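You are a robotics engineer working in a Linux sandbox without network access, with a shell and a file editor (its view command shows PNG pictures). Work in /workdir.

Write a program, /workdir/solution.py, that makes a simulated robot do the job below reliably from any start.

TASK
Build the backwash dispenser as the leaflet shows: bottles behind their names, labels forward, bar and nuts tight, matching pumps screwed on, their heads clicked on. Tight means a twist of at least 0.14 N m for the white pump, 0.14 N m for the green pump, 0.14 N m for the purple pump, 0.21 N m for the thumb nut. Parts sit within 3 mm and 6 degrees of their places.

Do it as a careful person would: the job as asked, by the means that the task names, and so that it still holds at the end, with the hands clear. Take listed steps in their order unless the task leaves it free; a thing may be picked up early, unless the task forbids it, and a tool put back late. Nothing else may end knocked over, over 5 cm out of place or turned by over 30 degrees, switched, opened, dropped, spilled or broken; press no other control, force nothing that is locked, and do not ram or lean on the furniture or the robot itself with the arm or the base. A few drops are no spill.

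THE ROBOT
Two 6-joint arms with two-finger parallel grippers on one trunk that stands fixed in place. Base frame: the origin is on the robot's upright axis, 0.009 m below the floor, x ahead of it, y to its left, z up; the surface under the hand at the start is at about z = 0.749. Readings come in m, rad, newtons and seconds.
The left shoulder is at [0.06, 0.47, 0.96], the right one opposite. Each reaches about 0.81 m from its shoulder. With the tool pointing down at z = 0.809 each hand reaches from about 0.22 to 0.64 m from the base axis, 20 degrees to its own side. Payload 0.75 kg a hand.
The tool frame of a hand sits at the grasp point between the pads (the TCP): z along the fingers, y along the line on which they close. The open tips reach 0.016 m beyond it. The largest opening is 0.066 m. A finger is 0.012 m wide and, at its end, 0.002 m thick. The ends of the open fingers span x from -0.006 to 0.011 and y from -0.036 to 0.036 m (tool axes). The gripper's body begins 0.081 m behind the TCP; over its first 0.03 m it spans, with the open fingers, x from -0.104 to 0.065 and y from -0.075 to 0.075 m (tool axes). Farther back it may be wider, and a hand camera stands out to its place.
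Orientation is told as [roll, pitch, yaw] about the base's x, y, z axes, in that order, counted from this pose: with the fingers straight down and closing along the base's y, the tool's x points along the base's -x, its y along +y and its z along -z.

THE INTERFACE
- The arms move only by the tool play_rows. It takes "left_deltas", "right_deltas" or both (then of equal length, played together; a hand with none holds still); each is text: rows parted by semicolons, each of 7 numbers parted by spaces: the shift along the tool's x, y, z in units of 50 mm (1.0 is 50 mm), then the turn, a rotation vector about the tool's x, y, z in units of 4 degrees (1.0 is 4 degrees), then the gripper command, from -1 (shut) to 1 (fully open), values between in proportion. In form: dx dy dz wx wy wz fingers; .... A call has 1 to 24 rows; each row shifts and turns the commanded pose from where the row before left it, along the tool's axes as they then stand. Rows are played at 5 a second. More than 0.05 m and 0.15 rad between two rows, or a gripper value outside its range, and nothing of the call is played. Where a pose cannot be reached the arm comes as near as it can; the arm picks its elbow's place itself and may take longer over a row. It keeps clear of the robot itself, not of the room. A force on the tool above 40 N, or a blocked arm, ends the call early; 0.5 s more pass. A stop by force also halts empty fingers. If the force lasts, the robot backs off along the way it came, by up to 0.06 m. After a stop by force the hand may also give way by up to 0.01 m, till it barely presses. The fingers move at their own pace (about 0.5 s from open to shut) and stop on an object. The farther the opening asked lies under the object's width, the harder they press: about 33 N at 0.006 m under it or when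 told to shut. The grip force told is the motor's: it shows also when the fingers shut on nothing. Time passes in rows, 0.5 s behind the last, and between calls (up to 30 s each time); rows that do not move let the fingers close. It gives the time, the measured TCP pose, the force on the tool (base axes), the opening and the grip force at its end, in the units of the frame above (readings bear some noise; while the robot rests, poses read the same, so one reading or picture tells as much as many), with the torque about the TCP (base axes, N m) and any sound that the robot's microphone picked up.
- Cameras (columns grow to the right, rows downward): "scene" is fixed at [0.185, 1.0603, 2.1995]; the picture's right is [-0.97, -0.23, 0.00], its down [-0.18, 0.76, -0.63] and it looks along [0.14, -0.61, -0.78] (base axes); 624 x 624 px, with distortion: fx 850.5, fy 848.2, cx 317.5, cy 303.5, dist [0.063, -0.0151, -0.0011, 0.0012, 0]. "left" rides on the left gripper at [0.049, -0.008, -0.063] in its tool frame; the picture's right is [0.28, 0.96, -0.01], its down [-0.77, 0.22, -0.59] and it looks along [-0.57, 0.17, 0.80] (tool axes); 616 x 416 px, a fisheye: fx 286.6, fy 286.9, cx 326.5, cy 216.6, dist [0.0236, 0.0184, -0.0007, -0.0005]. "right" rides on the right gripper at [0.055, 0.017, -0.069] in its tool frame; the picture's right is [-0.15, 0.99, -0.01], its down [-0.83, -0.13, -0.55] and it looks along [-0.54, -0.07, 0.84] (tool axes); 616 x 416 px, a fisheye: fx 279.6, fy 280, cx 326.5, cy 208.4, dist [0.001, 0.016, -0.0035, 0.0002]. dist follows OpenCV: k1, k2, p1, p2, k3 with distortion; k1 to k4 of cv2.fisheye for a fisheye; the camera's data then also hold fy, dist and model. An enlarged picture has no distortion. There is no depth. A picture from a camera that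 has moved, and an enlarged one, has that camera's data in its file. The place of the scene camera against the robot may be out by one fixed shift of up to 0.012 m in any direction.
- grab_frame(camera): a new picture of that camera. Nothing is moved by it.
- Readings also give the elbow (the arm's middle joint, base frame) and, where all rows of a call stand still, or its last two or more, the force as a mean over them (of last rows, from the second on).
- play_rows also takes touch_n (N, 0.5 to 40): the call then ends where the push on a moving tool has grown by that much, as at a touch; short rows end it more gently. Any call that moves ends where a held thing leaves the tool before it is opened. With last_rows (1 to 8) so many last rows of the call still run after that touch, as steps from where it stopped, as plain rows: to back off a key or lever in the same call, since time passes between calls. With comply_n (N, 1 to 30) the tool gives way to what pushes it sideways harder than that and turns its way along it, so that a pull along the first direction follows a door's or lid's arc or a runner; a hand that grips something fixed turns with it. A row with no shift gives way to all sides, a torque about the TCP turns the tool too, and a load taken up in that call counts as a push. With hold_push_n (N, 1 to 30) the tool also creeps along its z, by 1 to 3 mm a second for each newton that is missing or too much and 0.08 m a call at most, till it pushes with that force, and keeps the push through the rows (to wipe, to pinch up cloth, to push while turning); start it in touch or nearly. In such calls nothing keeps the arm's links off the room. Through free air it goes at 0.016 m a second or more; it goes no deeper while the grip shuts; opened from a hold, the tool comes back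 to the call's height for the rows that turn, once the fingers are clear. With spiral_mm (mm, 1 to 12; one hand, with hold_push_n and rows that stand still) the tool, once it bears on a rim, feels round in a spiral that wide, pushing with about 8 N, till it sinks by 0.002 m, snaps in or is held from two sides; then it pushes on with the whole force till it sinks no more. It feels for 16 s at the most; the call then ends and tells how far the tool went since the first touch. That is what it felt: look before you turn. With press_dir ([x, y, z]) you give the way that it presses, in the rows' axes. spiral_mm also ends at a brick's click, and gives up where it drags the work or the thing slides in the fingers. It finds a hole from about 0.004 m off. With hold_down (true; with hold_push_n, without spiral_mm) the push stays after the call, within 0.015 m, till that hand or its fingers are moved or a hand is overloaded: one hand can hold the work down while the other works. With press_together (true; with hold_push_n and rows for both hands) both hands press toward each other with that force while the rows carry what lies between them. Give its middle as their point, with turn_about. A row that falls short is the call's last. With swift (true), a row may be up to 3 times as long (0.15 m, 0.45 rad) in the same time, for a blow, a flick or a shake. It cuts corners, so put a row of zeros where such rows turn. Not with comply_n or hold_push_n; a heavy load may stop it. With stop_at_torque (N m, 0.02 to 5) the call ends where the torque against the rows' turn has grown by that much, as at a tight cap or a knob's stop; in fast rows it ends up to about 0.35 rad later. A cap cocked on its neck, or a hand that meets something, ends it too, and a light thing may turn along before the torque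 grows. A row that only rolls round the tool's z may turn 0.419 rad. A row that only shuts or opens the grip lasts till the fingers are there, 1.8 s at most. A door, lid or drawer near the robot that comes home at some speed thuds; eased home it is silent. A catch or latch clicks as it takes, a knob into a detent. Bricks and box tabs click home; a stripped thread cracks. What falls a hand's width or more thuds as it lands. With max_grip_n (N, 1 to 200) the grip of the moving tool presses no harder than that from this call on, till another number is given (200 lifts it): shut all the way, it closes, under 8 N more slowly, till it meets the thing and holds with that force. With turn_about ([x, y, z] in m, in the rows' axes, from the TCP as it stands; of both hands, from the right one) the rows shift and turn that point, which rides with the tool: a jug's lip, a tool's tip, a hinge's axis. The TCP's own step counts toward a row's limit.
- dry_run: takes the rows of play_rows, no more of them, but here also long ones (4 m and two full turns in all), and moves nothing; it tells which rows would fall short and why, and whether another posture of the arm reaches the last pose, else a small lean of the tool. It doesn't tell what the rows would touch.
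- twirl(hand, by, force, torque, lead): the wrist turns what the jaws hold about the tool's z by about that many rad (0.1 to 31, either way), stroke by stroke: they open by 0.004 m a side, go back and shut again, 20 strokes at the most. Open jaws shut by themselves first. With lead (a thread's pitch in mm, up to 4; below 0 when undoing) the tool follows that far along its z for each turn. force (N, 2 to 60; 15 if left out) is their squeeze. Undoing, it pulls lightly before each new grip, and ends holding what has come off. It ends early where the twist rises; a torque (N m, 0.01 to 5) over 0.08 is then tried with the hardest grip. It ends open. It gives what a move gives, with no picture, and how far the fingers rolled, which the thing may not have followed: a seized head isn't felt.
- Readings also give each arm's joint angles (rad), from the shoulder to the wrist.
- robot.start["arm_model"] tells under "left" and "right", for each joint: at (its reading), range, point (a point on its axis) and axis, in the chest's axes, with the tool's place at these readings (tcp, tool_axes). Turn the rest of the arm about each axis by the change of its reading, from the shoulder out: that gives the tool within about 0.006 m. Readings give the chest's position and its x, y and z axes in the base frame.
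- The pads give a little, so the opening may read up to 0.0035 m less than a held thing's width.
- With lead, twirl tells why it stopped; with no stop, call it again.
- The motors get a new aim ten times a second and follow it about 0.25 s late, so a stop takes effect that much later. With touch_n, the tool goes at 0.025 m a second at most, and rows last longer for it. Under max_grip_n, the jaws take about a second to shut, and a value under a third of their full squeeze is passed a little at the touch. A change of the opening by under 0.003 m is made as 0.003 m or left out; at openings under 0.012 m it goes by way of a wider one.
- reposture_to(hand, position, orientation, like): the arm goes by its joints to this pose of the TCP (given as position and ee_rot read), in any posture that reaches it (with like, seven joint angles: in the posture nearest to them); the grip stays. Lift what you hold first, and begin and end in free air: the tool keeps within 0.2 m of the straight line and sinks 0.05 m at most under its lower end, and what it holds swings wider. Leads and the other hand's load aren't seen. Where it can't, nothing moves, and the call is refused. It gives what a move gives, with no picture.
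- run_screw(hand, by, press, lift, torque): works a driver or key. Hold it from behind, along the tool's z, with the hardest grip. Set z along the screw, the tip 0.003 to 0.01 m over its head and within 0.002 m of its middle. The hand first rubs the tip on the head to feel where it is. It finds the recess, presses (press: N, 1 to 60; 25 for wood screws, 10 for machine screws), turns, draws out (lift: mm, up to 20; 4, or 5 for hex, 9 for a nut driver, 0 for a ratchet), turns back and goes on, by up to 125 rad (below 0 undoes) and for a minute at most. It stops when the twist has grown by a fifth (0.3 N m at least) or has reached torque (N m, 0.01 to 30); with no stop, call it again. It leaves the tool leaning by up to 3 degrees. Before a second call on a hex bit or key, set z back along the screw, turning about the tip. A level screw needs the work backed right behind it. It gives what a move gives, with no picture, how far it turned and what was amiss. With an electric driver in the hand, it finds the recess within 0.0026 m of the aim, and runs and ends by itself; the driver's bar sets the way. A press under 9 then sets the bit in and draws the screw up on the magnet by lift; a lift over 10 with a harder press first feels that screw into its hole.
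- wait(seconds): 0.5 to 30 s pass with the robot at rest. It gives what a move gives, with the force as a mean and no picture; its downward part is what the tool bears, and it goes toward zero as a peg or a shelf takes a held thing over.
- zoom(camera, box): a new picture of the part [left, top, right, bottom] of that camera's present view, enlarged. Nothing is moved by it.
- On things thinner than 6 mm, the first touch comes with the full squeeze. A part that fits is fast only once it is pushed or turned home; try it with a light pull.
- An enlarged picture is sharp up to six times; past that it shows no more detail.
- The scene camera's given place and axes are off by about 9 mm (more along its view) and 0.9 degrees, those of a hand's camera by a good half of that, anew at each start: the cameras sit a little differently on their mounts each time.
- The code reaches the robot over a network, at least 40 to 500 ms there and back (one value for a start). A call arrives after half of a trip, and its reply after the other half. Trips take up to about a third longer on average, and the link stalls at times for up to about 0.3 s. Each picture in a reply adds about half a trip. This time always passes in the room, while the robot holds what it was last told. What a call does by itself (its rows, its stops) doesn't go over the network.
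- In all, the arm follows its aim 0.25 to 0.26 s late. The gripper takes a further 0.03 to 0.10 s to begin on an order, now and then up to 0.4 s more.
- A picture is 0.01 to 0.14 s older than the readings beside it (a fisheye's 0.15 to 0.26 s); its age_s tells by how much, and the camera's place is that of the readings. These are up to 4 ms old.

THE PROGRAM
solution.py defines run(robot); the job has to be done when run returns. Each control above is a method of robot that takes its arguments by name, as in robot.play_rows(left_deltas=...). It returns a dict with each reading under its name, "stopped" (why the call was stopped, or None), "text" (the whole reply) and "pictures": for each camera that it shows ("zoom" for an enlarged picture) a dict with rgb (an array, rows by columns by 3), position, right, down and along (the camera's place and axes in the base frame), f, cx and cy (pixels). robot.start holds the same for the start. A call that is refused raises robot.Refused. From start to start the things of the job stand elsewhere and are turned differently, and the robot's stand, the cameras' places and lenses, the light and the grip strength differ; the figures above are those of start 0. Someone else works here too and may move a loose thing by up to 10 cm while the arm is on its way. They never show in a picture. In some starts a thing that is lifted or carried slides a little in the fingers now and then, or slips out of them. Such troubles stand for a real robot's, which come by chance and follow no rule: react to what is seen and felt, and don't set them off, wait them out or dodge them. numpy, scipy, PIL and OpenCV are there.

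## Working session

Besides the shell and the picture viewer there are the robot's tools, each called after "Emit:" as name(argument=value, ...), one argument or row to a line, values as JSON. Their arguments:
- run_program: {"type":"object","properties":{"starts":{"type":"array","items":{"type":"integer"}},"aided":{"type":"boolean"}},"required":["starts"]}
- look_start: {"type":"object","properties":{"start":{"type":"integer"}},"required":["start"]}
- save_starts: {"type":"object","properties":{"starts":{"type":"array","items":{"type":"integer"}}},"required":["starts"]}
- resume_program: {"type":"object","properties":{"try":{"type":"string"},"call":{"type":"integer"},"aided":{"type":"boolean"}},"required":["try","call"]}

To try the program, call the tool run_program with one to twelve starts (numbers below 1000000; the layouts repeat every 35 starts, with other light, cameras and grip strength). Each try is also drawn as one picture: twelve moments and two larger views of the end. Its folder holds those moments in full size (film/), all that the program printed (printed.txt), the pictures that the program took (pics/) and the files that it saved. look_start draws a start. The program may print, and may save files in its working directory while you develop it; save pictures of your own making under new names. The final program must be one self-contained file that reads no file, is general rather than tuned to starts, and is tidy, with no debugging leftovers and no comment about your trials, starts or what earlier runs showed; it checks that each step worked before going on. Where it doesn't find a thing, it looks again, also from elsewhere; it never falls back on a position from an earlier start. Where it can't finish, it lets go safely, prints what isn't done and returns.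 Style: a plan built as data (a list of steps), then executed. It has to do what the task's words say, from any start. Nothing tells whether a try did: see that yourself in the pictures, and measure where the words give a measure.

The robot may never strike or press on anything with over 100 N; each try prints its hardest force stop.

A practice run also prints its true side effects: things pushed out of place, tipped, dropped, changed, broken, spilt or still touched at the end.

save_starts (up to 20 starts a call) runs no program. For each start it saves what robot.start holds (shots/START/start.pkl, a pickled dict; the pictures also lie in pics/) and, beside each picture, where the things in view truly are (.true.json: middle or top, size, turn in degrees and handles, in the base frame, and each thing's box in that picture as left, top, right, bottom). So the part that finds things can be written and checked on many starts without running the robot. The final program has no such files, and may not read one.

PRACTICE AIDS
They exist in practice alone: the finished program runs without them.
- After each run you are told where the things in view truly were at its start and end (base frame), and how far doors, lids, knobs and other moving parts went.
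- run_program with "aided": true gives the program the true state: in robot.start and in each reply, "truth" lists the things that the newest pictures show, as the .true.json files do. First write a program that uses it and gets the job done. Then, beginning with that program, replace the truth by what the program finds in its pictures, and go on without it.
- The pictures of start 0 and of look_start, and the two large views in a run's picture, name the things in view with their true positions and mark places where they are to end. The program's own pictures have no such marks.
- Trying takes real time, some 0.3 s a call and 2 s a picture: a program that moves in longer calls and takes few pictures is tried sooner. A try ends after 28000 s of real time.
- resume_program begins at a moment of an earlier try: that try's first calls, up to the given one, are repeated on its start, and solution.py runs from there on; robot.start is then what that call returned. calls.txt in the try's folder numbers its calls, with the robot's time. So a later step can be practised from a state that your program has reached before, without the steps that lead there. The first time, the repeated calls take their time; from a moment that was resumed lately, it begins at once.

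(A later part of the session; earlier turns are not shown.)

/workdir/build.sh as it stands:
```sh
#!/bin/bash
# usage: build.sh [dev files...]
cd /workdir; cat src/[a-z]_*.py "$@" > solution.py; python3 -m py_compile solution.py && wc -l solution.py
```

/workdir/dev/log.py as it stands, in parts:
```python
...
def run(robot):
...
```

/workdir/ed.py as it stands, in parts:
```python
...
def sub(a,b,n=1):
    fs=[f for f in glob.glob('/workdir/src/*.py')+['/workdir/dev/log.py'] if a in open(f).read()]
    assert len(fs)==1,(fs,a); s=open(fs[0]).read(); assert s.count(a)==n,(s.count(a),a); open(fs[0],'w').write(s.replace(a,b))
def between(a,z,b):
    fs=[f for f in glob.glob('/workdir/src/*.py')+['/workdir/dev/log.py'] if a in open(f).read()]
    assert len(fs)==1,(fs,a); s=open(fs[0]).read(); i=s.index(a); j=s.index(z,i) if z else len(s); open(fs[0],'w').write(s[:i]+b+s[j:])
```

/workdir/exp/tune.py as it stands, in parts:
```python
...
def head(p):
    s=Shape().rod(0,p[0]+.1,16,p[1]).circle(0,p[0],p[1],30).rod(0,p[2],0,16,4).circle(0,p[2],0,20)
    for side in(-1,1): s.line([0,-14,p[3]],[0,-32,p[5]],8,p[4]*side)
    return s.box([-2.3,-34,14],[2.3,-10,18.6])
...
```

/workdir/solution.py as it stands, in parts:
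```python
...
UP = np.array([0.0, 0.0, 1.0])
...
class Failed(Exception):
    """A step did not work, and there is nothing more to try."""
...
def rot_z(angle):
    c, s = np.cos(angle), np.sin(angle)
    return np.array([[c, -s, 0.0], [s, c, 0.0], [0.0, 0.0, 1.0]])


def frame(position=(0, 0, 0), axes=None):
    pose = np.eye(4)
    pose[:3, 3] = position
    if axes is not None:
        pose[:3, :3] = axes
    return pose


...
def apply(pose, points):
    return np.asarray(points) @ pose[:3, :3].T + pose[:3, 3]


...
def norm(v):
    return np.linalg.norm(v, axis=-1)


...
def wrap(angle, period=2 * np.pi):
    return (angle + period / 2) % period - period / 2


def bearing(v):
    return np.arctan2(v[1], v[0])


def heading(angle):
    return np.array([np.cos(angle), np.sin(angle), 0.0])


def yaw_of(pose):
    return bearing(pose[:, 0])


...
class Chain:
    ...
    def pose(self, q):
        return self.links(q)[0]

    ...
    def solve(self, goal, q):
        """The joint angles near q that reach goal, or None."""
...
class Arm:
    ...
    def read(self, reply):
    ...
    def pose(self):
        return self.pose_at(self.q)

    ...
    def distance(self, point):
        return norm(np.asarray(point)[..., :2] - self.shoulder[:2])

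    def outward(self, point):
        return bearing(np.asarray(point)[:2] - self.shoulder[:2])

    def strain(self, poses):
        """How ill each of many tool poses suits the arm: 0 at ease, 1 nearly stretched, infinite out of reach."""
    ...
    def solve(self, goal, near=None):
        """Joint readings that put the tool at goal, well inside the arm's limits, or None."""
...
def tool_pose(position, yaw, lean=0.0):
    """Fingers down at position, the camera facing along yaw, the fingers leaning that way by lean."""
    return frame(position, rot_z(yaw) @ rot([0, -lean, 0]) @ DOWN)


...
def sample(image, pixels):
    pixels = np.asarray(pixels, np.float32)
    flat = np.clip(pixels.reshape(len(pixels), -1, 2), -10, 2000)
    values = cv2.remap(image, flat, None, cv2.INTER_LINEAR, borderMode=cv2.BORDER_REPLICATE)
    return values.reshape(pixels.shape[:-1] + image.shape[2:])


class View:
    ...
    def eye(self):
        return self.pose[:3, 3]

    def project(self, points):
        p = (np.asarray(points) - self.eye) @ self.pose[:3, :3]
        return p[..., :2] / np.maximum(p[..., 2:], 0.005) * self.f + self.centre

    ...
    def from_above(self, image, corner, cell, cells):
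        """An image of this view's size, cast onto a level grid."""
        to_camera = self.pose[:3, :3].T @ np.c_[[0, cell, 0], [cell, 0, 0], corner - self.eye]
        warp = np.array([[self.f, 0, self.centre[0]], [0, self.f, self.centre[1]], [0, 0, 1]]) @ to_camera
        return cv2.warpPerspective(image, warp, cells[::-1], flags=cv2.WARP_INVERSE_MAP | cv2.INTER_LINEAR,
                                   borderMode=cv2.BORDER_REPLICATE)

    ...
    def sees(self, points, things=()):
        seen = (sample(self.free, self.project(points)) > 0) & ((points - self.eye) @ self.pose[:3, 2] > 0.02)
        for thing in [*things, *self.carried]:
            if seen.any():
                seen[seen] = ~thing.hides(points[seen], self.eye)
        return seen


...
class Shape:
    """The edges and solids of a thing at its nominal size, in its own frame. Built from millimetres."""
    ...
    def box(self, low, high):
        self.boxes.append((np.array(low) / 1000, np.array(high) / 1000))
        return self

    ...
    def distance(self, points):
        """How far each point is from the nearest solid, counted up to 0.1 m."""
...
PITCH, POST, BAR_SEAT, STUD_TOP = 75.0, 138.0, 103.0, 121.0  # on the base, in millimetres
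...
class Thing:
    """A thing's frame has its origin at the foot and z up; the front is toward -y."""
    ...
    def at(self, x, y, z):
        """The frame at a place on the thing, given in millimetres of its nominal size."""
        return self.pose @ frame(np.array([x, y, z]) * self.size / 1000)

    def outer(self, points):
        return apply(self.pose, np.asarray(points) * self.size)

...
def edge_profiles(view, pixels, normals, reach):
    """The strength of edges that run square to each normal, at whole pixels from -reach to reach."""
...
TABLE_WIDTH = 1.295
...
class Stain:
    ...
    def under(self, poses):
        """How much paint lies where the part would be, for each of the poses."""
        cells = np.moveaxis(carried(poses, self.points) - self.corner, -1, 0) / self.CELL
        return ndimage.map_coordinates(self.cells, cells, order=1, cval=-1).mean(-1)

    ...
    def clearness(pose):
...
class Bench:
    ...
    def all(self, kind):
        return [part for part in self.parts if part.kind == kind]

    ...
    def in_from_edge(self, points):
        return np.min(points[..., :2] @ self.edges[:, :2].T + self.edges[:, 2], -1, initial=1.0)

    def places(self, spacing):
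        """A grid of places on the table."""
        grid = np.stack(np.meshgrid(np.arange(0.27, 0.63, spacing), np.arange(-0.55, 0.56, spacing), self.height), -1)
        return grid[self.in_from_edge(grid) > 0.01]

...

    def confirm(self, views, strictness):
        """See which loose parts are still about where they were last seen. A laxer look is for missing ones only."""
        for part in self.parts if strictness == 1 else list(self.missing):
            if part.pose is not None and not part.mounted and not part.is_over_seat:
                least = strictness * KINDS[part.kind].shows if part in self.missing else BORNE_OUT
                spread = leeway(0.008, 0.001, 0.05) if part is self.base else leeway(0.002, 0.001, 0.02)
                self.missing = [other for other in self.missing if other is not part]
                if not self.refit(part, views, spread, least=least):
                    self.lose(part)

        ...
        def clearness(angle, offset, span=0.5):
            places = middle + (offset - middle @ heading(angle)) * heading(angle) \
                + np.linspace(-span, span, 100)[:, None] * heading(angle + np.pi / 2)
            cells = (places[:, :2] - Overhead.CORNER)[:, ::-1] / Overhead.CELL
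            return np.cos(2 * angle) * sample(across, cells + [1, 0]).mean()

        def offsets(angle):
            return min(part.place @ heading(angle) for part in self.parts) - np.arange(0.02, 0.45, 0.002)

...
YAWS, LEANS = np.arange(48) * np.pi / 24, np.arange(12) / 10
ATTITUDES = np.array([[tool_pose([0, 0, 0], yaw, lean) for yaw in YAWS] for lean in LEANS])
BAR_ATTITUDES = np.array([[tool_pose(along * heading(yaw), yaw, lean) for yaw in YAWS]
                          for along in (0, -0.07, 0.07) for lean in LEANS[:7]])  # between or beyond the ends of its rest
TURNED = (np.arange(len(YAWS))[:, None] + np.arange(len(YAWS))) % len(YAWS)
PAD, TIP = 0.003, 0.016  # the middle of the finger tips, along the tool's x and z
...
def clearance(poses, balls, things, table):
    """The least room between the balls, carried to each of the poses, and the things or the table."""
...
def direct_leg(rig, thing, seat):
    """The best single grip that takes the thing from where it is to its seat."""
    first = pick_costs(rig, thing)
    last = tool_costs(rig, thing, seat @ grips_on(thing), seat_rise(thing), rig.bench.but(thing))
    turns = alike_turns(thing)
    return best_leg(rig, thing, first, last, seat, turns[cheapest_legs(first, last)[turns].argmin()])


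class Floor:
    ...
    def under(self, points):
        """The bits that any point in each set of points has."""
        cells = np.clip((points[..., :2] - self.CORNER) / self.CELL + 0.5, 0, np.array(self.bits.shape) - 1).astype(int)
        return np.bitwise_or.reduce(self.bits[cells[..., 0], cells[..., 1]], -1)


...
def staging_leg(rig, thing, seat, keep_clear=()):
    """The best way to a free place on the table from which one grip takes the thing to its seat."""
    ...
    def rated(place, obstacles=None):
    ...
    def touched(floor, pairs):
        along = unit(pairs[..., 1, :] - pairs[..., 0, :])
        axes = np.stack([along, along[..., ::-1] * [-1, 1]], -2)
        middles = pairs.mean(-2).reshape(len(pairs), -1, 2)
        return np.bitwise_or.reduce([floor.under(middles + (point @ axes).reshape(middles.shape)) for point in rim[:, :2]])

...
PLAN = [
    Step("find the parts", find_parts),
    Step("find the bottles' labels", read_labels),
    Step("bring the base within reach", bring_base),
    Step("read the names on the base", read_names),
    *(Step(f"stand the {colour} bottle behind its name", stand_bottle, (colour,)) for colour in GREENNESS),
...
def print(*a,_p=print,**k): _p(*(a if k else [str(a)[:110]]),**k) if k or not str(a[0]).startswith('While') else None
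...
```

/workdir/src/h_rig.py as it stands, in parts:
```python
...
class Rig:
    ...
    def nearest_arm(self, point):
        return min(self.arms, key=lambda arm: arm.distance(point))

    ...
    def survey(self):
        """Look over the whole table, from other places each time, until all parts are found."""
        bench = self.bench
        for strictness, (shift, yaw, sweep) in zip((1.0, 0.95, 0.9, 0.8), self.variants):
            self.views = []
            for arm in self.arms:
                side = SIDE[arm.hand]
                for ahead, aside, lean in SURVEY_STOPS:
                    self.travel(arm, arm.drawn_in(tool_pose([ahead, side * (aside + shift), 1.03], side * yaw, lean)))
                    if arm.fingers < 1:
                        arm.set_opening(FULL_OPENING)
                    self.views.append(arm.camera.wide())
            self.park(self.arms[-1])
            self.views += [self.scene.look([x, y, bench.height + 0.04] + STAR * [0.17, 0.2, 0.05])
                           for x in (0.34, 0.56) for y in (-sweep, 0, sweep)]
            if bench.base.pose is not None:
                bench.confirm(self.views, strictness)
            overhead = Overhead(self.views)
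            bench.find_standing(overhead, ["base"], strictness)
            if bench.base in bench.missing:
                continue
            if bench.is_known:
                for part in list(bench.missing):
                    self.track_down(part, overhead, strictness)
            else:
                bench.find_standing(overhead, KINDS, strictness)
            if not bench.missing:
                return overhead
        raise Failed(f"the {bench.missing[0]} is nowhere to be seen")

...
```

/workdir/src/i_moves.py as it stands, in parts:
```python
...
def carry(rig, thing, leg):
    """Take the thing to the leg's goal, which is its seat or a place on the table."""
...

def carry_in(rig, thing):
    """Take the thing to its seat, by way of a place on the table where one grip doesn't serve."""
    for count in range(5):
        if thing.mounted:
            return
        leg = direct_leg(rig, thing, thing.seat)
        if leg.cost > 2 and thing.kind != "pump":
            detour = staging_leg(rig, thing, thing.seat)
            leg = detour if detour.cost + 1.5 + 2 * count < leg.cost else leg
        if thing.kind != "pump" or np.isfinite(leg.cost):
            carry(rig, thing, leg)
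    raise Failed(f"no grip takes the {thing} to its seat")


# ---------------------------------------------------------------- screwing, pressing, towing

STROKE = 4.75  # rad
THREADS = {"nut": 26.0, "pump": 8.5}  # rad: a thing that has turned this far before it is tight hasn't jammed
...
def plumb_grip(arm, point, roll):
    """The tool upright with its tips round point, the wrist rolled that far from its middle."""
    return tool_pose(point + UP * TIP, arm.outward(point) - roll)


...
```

View /workdir/v/a.jpg

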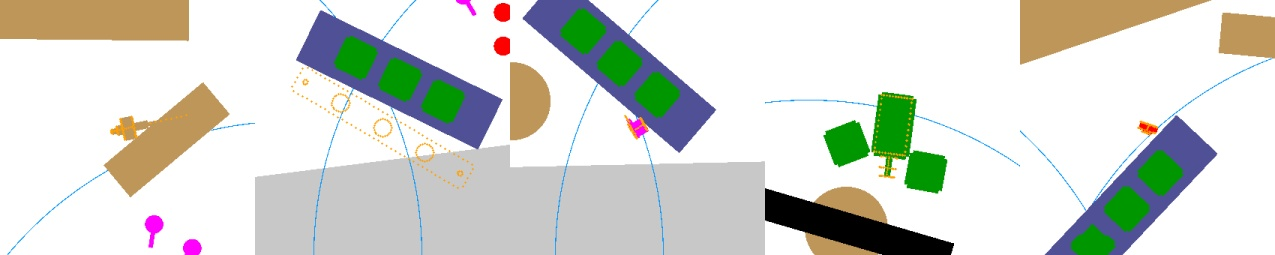

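```bash
cd /workdir && ./build.sh && cat > exp/lint.py <<'EOF'
import ast,re,collections
src=open('/workdir/solution.py').read(); tree=ast.parse(src)
words=collections.Counter(re.findall(r'[A-Za-z_]\w*',re.sub(r'""".*?"""|#[^\n]*','',src,flags=re.S)))
for n in ast.walk(tree):
    if isinstance(n,(ast.FunctionDef,ast.ClassDef)) and words[n.name]<2 and not n.name.startswith('__') and n.name!='run': print('unused def',n.name)
    if isinstance(n,ast.alias) and words[(n.asname or n.name).split('.')[0]]<2: print('unused import',n.name)
    if isinstance(n,ast.Attribute) and isinstance(n.ctx,ast.Store) and words[n.attr]<2: print('unused attr',n.attr)
    if isinstance(n,ast.FunctionDef):
        st={x.id for x in ast.walk(n) if isinstance(x,ast.Name) and isinstance(x.ctx,ast.Store)}|{a.arg for a in n.args.args}; ld={x.id for x in ast.walk(n) if isinstance(x,ast.Name) and isinstance(x.ctx,ast.Load)}
        if st-ld-{'_','self'}: print('unused local',n.name,st-ld-{'_','self'})
for n in tree.body:
    if isinstance(n,ast.Assign):
        for x in ast.walk(n.targets[0]):
            if isinstance(x,ast.Name) and words[x.id]<2: print('unused const',x.id)
import builtins
known={x.id for x in ast.walk(tree) if isinstance(x,ast.Name) and isinstance(x.ctx,ast.Store)}|{x.name for x in ast.walk(tree) if isinstance(x,(ast.FunctionDef,ast.ClassDef,ast.ExceptHandler))}|{x.arg for x in ast.walk(tree) if isinstance(x,ast.arg)}|{(x.asname or x.name) for x in ast.walk(tree) if isinstance(x,ast.alias)}|set(dir(builtins))
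print('unknown',{x.id for x in ast.walk(tree) if isinstance(x,ast.Name)}-known)
EOF
python3 exp/lint.py; awk 'length>120' solution.py | wc -l; awk 'length>120 {print FILENAME":"FNR": "$0}' src/*.py | sed 's/^src\///' 
```

```text
2651 solution.py
unused local swing {'turn'}
unknown set()
30
b_arm.py:59:         return np.array([0.003, 0.007 + 0.028 * self.distance(self.chain.pose(self.q)[:3, 3]), 0.008, 0.0015, 0.0015, 0.001])
c_calib.py:104:             step = -np.linalg.solve(effect.T @ (normal @ effect) + np.eye(len(state)), effect.T @ slope + state / spread)
e_fit.py:75:     profiles = np.vstack([edge_profiles(v, pixels[::every], normals[::every], reach) for v, pixels, normals, _ in found])
e_fit.py:77:     votes = np.concatenate([np.full(len(entry[1][::every]), sum(norm(v.eye - entry[0].eye) < 0.001 for v in views) ** -0.7)
e_fit.py:118:         image, free = (view.from_above(image, [*self.CORNER, z], self.CELL, self.CELLS) for image in (view.log, view.free))
f_bench.py:99:     """How freely the thing may be turned about each of its axes in a search: the less, the farther it reaches from it."""
f_bench.py:114:     shift = chance.normal(0, 0.003, 3) + (thing.kind == "bar") * chance.integers(-1, 2) * heading(0) * thing.size * PITCH / 1000
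f_bench.py:156:             paint = sample(view.log, view.project(np.vstack([head.outer([0, 0, 0.018]), points.reshape(2, -1, 3).mean(0)])))
f_bench.py:322:         """Find missing parts that stand as they were laid out. Where several kinds would fit in one place, the best seen wins."""
f_bench.py:369:             self.fixtures["stand"] = Thing("stand", frame(feet.mean(0), rot_z(bearing(feet[0] - feet[1]))), self.size, shape)
f_bench.py:389:         self.fixtures["leaflet"] = Thing("leaflet", pose, shape=Shape().box(low - [blank, 200, 120], high + [blank, 25, 0]))
f_bench.py:392:         """The table's near edge is the clearest long line that has all things behind it. Its sides are square to that."""
f_bench.py:408:         side = max(offsets(left), key=lambda offset: sum(clearness(left, offset + end, 0.2) for end in (0, TABLE_WIDTH)))
f_bench.py:409:         self.edges = np.array([heading(inward) - UP * near, heading(left) - UP * side, UP * (side + TABLE_WIDTH) - heading(left)])
g_plan.py:35:                           for along in (0, -0.07, 0.07) for lean in LEANS[:7]])  # between or beyond the ends of its rest
g_plan.py:77:     """For each arm, how ill each tool pose serves to take or put the thing. Without obstacles, only the reach counts."""
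g_plan.py:148:     """A map of the table in which each cell tells, bit by bit, which things are near. The last bit is the table's edge."""
g_plan.py:178:     margins = {other: 0.06 if small and other.kind in ("base", "bottle", "stand", "leaflet") else 0.025 for other in others}
g_plan.py:197:         cost, leg = min((rated(place, others) for place in places[first_place:first_place + 6]), key=lambda entry: entry[0])
g_plan.py:225:         goals = goals[(clearance(goals, body, others, 0) > 0) & (rig.bench.in_from_edge((goals @ grips[0])[:, :3, 3]) > 0.03)]
g_plan.py:263:         free = (clearance(tools, balls, others, bench.height - 0.002).min(0) > 0.001) & (clearance(tools[1], balls, [thing], 0) > 0)
g_plan.py:285:     pump_arm, bottle_arm, bar_arm = (rig.nearest_arm(rig.bench.all(kind)[0].place) for kind in ("pump", "bottle", "bar"))
g_plan.py:339:         return np.bitwise_or.reduce([floor.under(middles + (point @ axes).reshape(middles.shape)) for point in rim[:, :2]])
g_plan.py:364:         posts, spent, bits = ways[:, -1], spent[parents] + 1 + 3 * norm(shifts), bits[parents] | touched(on_the_way, ways)
h_rig.py:42:         for escape, stretch, height in itertools.product(escapes, (0.58, 0.47), self.bench.height + np.arange(0.1, 0.36, 0.04)):
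h_rig.py:133:             thing.pose = turn @ thing.pose if thing.kind == "leaflet" else frame(apply(turn, thing.place), thing.pose[:3, :3])
h_rig.py:154:             if all(view.sees(points, self.bench.things).mean() > 0.9 for view in previews) and arm.solve(pose) is not None:
i_moves.py:267:     return plumb_grip(arm, head.place + UP * height, wrap(arm.outward(head.place) - yaw_of(head.pose) - np.pi / 2, np.pi))
i_moves.py:319:         + 100 * np.maximum(0.02 - room, 0) + 20 * np.maximum(outward - 0.1, 0) + 12 * outward ** 2 + 20 * np.maximum(LEANS - 0.7, 0)[:, None]
j_job.py:43:             carry(rig, thing, staging_leg(rig, thing, ghosts[-1].at(0, 0, 12 if thing.kind == "bottle" else 110), ghosts))
```

```bash
cd /workdir && sed -n 1,26p src/a_base.py; sed -n 102,106p src/c_calib.py; sed -n '73,80p;116,119p' src/e_fit.py; sed -n '98,117p' src/f_bench.py; grep -n -i -E 'start [0-9]|trial|earlier|debug|TODO|was seen|runs? ' src/*.py | grep -E '#|"""' | head
```

```text
"""Build the backwash dispenser: bottles, locking bar, thumb nuts, pumps and pump heads."""
import contextlib
import itertools
from collections import namedtuple
from functools import cached_property

import cv2
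import numpy as np
import scipy.sparse as sparse
from scipy import fft, ndimage
from scipy.sparse.csgraph import connected_components
from scipy.spatial.transform import Rotation

cv2.setNumThreads(1)

HANDS = ("left", "right")
SIDE = {"left": 1.0, "right": -1.0}
JOINTS = [0, 1, 3, 4, 5, 6]  # the six real joints among the seven readings
UP = np.array([0.0, 0.0, 1.0])
DOWN = np.diag([-1.0, 1.0, -1.0])  # tool axes with the fingers straight down
CUBE = np.array(list(itertools.product((-1, 1), repeat=3)))
STAR = np.vstack([np.eye(3), -np.eye(3)])
FULL_OPENING = 0.066
WRIST = 0.2  # from the grasp point back to the middle of the wrist


                effect[6 * i:6 * i + 6, first[k]:first[k + 1]] = error_effect(view)
            effect *= spread
            step = -np.linalg.solve(effect.T @ (normal @ effect) + np.eye(len(state)), effect.T @ slope + state / spread)
            state = state + step * spread
            points = points - (point_cov @ (point_slope + (mixed.T @ (effect @ step)).reshape(-1, 3, 1)))[..., 0]
    doubt = np.median(norm(effect))
    reach = int(np.clip(4 * doubt, 6, 80))
    profiles = np.vstack([edge_profiles(v, pixels[::every], normals[::every], reach) for v, pixels, normals, _ in found])
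    profiles = profiles / (profiles + 2 * FAINT)
    votes = np.concatenate([np.full(len(entry[1][::every]), sum(norm(v.eye - entry[0].eye) < 0.001 for v in views) ** -0.7)
                            for entry in found])
    votes = votes / votes.sum()
    trials, scatter = 1.3 * DRAWS, np.eye(7)
    def flat(self, view, z):
        """The view's picture on the plane at height z, and how much it counts in each cell."""
        image, free = (view.from_above(image, [*self.CORNER, z], self.CELL, self.CELLS) for image in (view.log, view.free))
        way = np.insert(self.places[4::8, 4::8], 2, z, axis=-1) - view.eye
def swing_of(thing):
    """How freely the thing may be turned about each of its axes in a search: the less, the farther it reaches from it."""
    squares = np.mean((thing.shape.points - thing.core) ** 2, 0)
    return np.minimum(0.03 / np.sqrt(squares.sum() - squares), 1)


def free_play(thing):
    """The spread for fitting a thing that may lie in any way."""
    spread = leeway(0.004, 0.004)
    spread[3:6, 3:6] = 0.15 * thing.pose[:3, :3] * swing_of(thing)
    return spread


def varied(thing, chance):
    """A pose that might have been mistaken for the thing's."""
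    turn = rot([np.pi * (chance.random() < 0.3), 0, 0]) @ rot(chance.normal(0, [0.2, 0.2, 0.8]) * swing_of(thing) ** 2)
    shift = chance.normal(0, 0.003, 3) + (thing.kind == "bar") * chance.integers(-1, 2) * heading(0) * thing.size * PITCH / 1000
    return thing.pose @ frame(thing.core + shift, turn) @ frame(-thing.core)


src/e_fit.py:26:    """The strength of edges that run square to each normal, at whole pixels from -reach to reach."""
```

```bash
cd /workdir && cat > /tmp/e.py <<'EOF'
from ed import *
sub('''"""Build the backwash dispenser: bottles, locking bar, thumb nuts, pumps and pump heads."""
''','''"""Build the backwash dispenser: bottles, locking bar, thumb nuts, pumps and pump heads.

The arms and cameras are first calibrated against each other. Parts are found and followed by fitting their outlines
to the pictures. The job itself is the list PLAN near the end of the file, which run() works through step by step.
"""
''')
sub('''        return np.array([0.003, 0.007 + 0.028 * self.distance(self.chain.pose(self.q)[:3, 3]), 0.008, 0.0015, 0.0015, 0.001])
''','''        reach = self.distance(self.chain.pose(self.q)[:3, 3])
        return np.array([0.003, 0.007 + 0.028 * reach, 0.008, 0.0015, 0.0015, 0.001])
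''')
sub('''            step = -np.linalg.solve(effect.T @ (normal @ effect) + np.eye(len(state)), effect.T @ slope + state / spread)
''','''            curvature = effect.T @ (normal @ effect) + np.eye(len(state))
            step = -np.linalg.solve(curvature, effect.T @ slope + state / spread)
''')
sub('''    profiles = np.vstack([edge_profiles(v, pixels[::every], normals[::every], reach) for v, pixels, normals, _ in found])
''','''    profiles = np.vstack([edge_profiles(view, pixels[::every], normals[::every], reach)
                          for view, pixels, normals, _ in found])
''')
sub('''    votes = np.concatenate([np.full(len(entry[1][::every]), sum(norm(v.eye - entry[0].eye) < 0.001 for v in views) ** -0.7)
                            for entry in found])
''','''    from_same_place = np.array([sum(norm(other.eye - view.eye) < 0.001 for other in views) for view, *_ in found])
    votes = np.repeat(from_same_place ** -0.7, [len(pixels[::every]) for _, pixels, *_ in found])
''')
sub('''        image, free = (view.from_above(image, [*self.CORNER, z], self.CELL, self.CELLS) for image in (view.log, view.free))
''','''        image, free = (view.from_above(image, [*self.CORNER, z], self.CELL, self.CELLS)
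                       for image in (view.log, view.free))
''')
sub('How freely the thing may be turned about each of its axes in a search: the less, the farther it reaches from it.','How freely a search may turn the thing about each of its axes: the less, the farther it reaches from it.')
sub('''    shift = chance.normal(0, 0.003, 3) + (thing.kind == "bar") * chance.integers(-1, 2) * heading(0) * thing.size * PITCH / 1000
''','''    shift = chance.normal(0, 0.003, 3)
    if thing.kind == "bar":  # one of its holes looks like the next
        shift[0] += chance.integers(-1, 2) * thing.size * PITCH / 1000
''')
sub('''            paint = sample(view.log, view.project(np.vstack([head.outer([0, 0, 0.018]), points.reshape(2, -1, 3).mean(0)])))
''','''            cap_and_spout = np.vstack([head.outer([0, 0, 0.018]), points.reshape(2, -1, 3).mean(0)])
            paint = sample(view.log, view.project(cap_and_spout))
''')
sub('Find missing parts that stand as they were laid out. Where several kinds would fit in one place, the best seen wins.','Find missing parts that stand as laid out. Of several kinds that fit in one place, the best seen wins.')
sub('''            self.fixtures["stand"] = Thing("stand", frame(feet.mean(0), rot_z(bearing(feet[0] - feet[1]))), self.size, shape)
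''','''            pose = frame(feet.mean(0), rot_z(bearing(feet[0] - feet[1])))
            self.fixtures["stand"] = Thing("stand", pose, self.size, shape)
''')
sub('''        self.fixtures["leaflet"] = Thing("leaflet", pose, shape=Shape().box(low - [blank, 200, 120], high + [blank, 25, 0]))
''','''        shape = Shape().box(low - [blank, 200, 120], high + [blank, 25, 0])
        self.fixtures["leaflet"] = Thing("leaflet", pose, shape=shape)
''')
sub("The table's near edge is the clearest long line that has all things behind it. Its sides are square to that.","The table's near edge is the clearest long line with all things behind it. Its sides are square to that.")
sub('''        side = max(offsets(left), key=lambda offset: sum(clearness(left, offset + end, 0.2) for end in (0, TABLE_WIDTH)))
        self.edges = np.array([heading(inward) - UP * near, heading(left) - UP * side, UP * (side + TABLE_WIDTH) - heading(left)])
''','''        side = max(offsets(left), key=lambda at: clearness(left, at, 0.2) + clearness(left, at + TABLE_WIDTH, 0.2))
        right_edge = heading(left) - UP * side
        self.edges = np.array([heading(inward) - UP * near, right_edge, UP * TABLE_WIDTH - right_edge])
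''')
sub('''BAR_ATTITUDES = np.array([[tool_pose(along * heading(yaw), yaw, lean) for yaw in YAWS]
                          for along in (0, -0.07, 0.07) for lean in LEANS[:7]])  # between or beyond the ends of its rest
''','''# The bar is taken between the ends of its rest, or beyond them.
BAR_ATTITUDES = np.array([[tool_pose(along * heading(yaw), yaw, lean) for yaw in YAWS]
                          for along in (0, -0.07, 0.07) for lean in LEANS[:7]])
''')
sub("For each arm, how ill each tool pose serves to take or put the thing. Without obstacles, only the reach counts.","For each arm, how ill each tool pose serves to take or put the thing. Without obstacles, only reach counts.")
sub("A map of the table in which each cell tells, bit by bit, which things are near. The last bit is the table's edge.","A map of the table whose cells tell, bit by bit, which things are near. The last bit is the table's edge.")
sub('''    margins = {other: 0.06 if small and other.kind in ("base", "bottle", "stand", "leaflet") else 0.025 for other in others}
''','''    tall = ("base", "bottle", "stand", "leaflet")
    margins = {other: 0.06 if small and other.kind in tall else 0.025 for other in others}
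''')
sub('''        cost, leg = min((rated(place, others) for place in places[first_place:first_place + 6]), key=lambda entry: entry[0])
''','''        options = [rated(place, others) for place in places[first_place:first_place + 6]]
        cost, leg = min(options, key=lambda option: option[0])
''')
sub('''        goals = goals[(clearance(goals, body, others, 0) > 0) & (rig.bench.in_from_edge((goals @ grips[0])[:, :3, 3]) > 0.03)]
''','''        on_table = rig.bench.in_from_edge((goals @ grips[0])[:, :3, 3]) > 0.03
        goals = goals[on_table & (clearance(goals, body, others, 0) > 0)]
''')
sub('''        free = (clearance(tools, balls, others, bench.height - 0.002).min(0) > 0.001) & (clearance(tools[1], balls, [thing], 0) > 0)
''','''        free = clearance(tools, balls, others, bench.height - 0.002).min(0) > 0.001
        free &= clearance(tools[1], balls, [thing], 0) > 0
''')
sub('''    pump_arm, bottle_arm, bar_arm = (rig.nearest_arm(rig.bench.all(kind)[0].place) for kind in ("pump", "bottle", "bar"))
''','''    pump_arm, bottle_arm, bar_arm = (rig.nearest_arm(rig.bench.all(kind)[0].place)
                                     for kind in ("pump", "bottle", "bar"))
''')
sub('''        return np.bitwise_or.reduce([floor.under(middles + (point @ axes).reshape(middles.shape)) for point in rim[:, :2]])
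''','''        return np.bitwise_or.reduce([floor.under(middles + (point @ axes).reshape(middles.shape))
                                     for point in rim[:, :2]])
''')
sub('''        posts, spent, bits = ways[:, -1], spent[parents] + 1 + 3 * norm(shifts), bits[parents] | touched(on_the_way, ways)
''','''        posts, bits = ways[:, -1], bits[parents] | touched(on_the_way, ways)
        spent = spent[parents] + 1 + 3 * norm(shifts)
''')
sub('''        for escape, stretch, height in itertools.product(escapes, (0.58, 0.47), self.bench.height + np.arange(0.1, 0.36, 0.04)):
''','''        heights = self.bench.height + np.arange(0.1, 0.36, 0.04)
        for escape, stretch, height in itertools.product(escapes, (0.58, 0.47), heights):
''')
sub('''            thing.pose = turn @ thing.pose if thing.kind == "leaflet" else frame(apply(turn, thing.place), thing.pose[:3, :3])
''','''            tipped = turn @ thing.pose
            thing.pose = tipped if thing.kind == "leaflet" else frame(tipped[:3, 3], thing.pose[:3, :3])
''')
sub('''            if all(view.sees(points, self.bench.things).mean() > 0.9 for view in previews) and arm.solve(pose) is not None:
''','''            in_sight = all(view.sees(points, self.bench.things).mean() > 0.9 for view in previews)
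            if in_sight and arm.solve(pose) is not None:
''')
sub('''    return plumb_grip(arm, head.place + UP * height, wrap(arm.outward(head.place) - yaw_of(head.pose) - np.pi / 2, np.pi))
''','''    wrist_roll = wrap(arm.outward(head.place) - yaw_of(head.pose) - np.pi / 2, np.pi)
    return plumb_grip(arm, head.place + UP * height, wrist_roll)
''')
sub('''    costs = np.array([arm.strain(way[1:-1]).max(0) for arm in rig.arms]) + LEANS[:, None] ** 2 \\
        + 100 * np.maximum(0.02 - room, 0) + 20 * np.maximum(outward - 0.1, 0) + 12 * outward ** 2 + 20 * np.maximum(LEANS - 0.7, 0)[:, None]
''','''    costs = np.array([arm.strain(way[1:-1]).max(0) for arm in rig.arms]) + 100 * np.maximum(0.02 - room, 0)
    costs += (LEANS ** 2 + 20 * np.maximum(LEANS - 0.7, 0))[:, None]
    costs += 12 * outward ** 2 + 20 * np.maximum(outward - 0.1, 0)
''')
sub('''            carry(rig, thing, staging_leg(rig, thing, ghosts[-1].at(0, 0, 12 if thing.kind == "bottle" else 110), ghosts))
''','''            later_seat = ghosts[-1].at(0, 0, 12 if thing.kind == "bottle" else 110)
            carry(rig, thing, staging_leg(rig, thing, later_seat, ghosts))
''')
# survey: the first look confirms everything, later ones only what is missing
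sub('''    def confirm(self, views, strictness):
        """See which loose parts are still about where they were last seen. A laxer look is for missing ones only."""
        for part in self.parts if strictness == 1 else list(self.missing):
''','''    def confirm(self, views, parts, strictness):
        """See which of these parts, as far as they are loose, are still about where they were last seen."""
        for part in parts:
''')
sub('''        bench = self.bench
        for strictness, (shift, yaw, sweep) in zip((1.0, 0.95, 0.9, 0.8), self.variants):
''','''        bench, in_doubt = self.bench, self.bench.parts
        for strictness, (shift, yaw, spread) in zip((1.0, 0.95, 0.9, 0.8), self.variants):
''')
sub("for y in (-sweep, 0, sweep)]","for y in (-spread, 0, spread)]")
sub('''                bench.confirm(self.views, strictness)
''','''                bench.confirm(self.views, [part for part in bench.parts if part in in_doubt + bench.missing], strictness)
            in_doubt = []
'''.replace("[part for part in bench.parts if part in in_doubt + bench.missing]","in_doubt or list(bench.missing)"))
between('def carry_in(','\n\n# ---------------------------------------------------------------- screwing','''def carry_in(rig, thing):
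    """Take the thing to its seat, by way of a place on the table where one grip doesn't serve."""
    can_stand = thing.kind != "pump"
    for detours in range(5):
        if thing.mounted:
            return
        leg = direct_leg(rig, thing, thing.seat)
        if can_stand and leg.cost > 2:
            detour = staging_leg(rig, thing, thing.seat)
            leg = detour if detour.cost + 1.5 + 2 * detours < leg.cost else leg
        elif not np.isfinite(leg.cost):
            break
        carry(rig, thing, leg)
    if not thing.mounted:
        raise Failed(f"no grip takes the {thing} to its seat")
''')
EOF
PYTHONPATH=. python3 /tmp/e.py; ./build.sh; python3 exp/lint.py; awk 'length>120' solution.py; sed -n '/    def survey/,/nowhere/p' src/h_rig.py | tail -20; sed -n '/^def carry_in/,/^STROKE/p' src/i_moves.py | tail -8; ./build.sh dev/log.py; rm -rf cache/src_054; cp -r src cache/src_054
```

```text
2683 solution.py
unused local swing {'turn'}
unknown set()
                        arm.set_opening(FULL_OPENING)
                    self.views.append(arm.camera.wide())
            self.park(self.arms[-1])
            self.views += [self.scene.look([x, y, bench.height + 0.04] + STAR * [0.17, 0.2, 0.05])
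                           for x in (0.34, 0.56) for y in (-spread, 0, spread)]
            if bench.base.pose is not None:
                bench.confirm(self.views, in_doubt or list(bench.missing), strictness)
            in_doubt = []
            overhead = Overhead(self.views)
            bench.find_standing(overhead, ["base"], strictness)
            if bench.base in bench.missing:
                continue
            if bench.is_known:
                for part in list(bench.missing):
                    self.track_down(part, overhead, strictness)
            else:
                bench.find_standing(overhead, KINDS, strictness)
            if not bench.missing:
                return overhead
        raise Failed(f"the {bench.missing[0]} is nowhere to be seen")
        carry(rig, thing, leg)
    if not thing.mounted:
        raise Failed(f"no grip takes the {thing} to its seat")


# ---------------------------------------------------------------- screwing, pressing, towing

STROKE = 4.75  # rad
2878 solution.py
```

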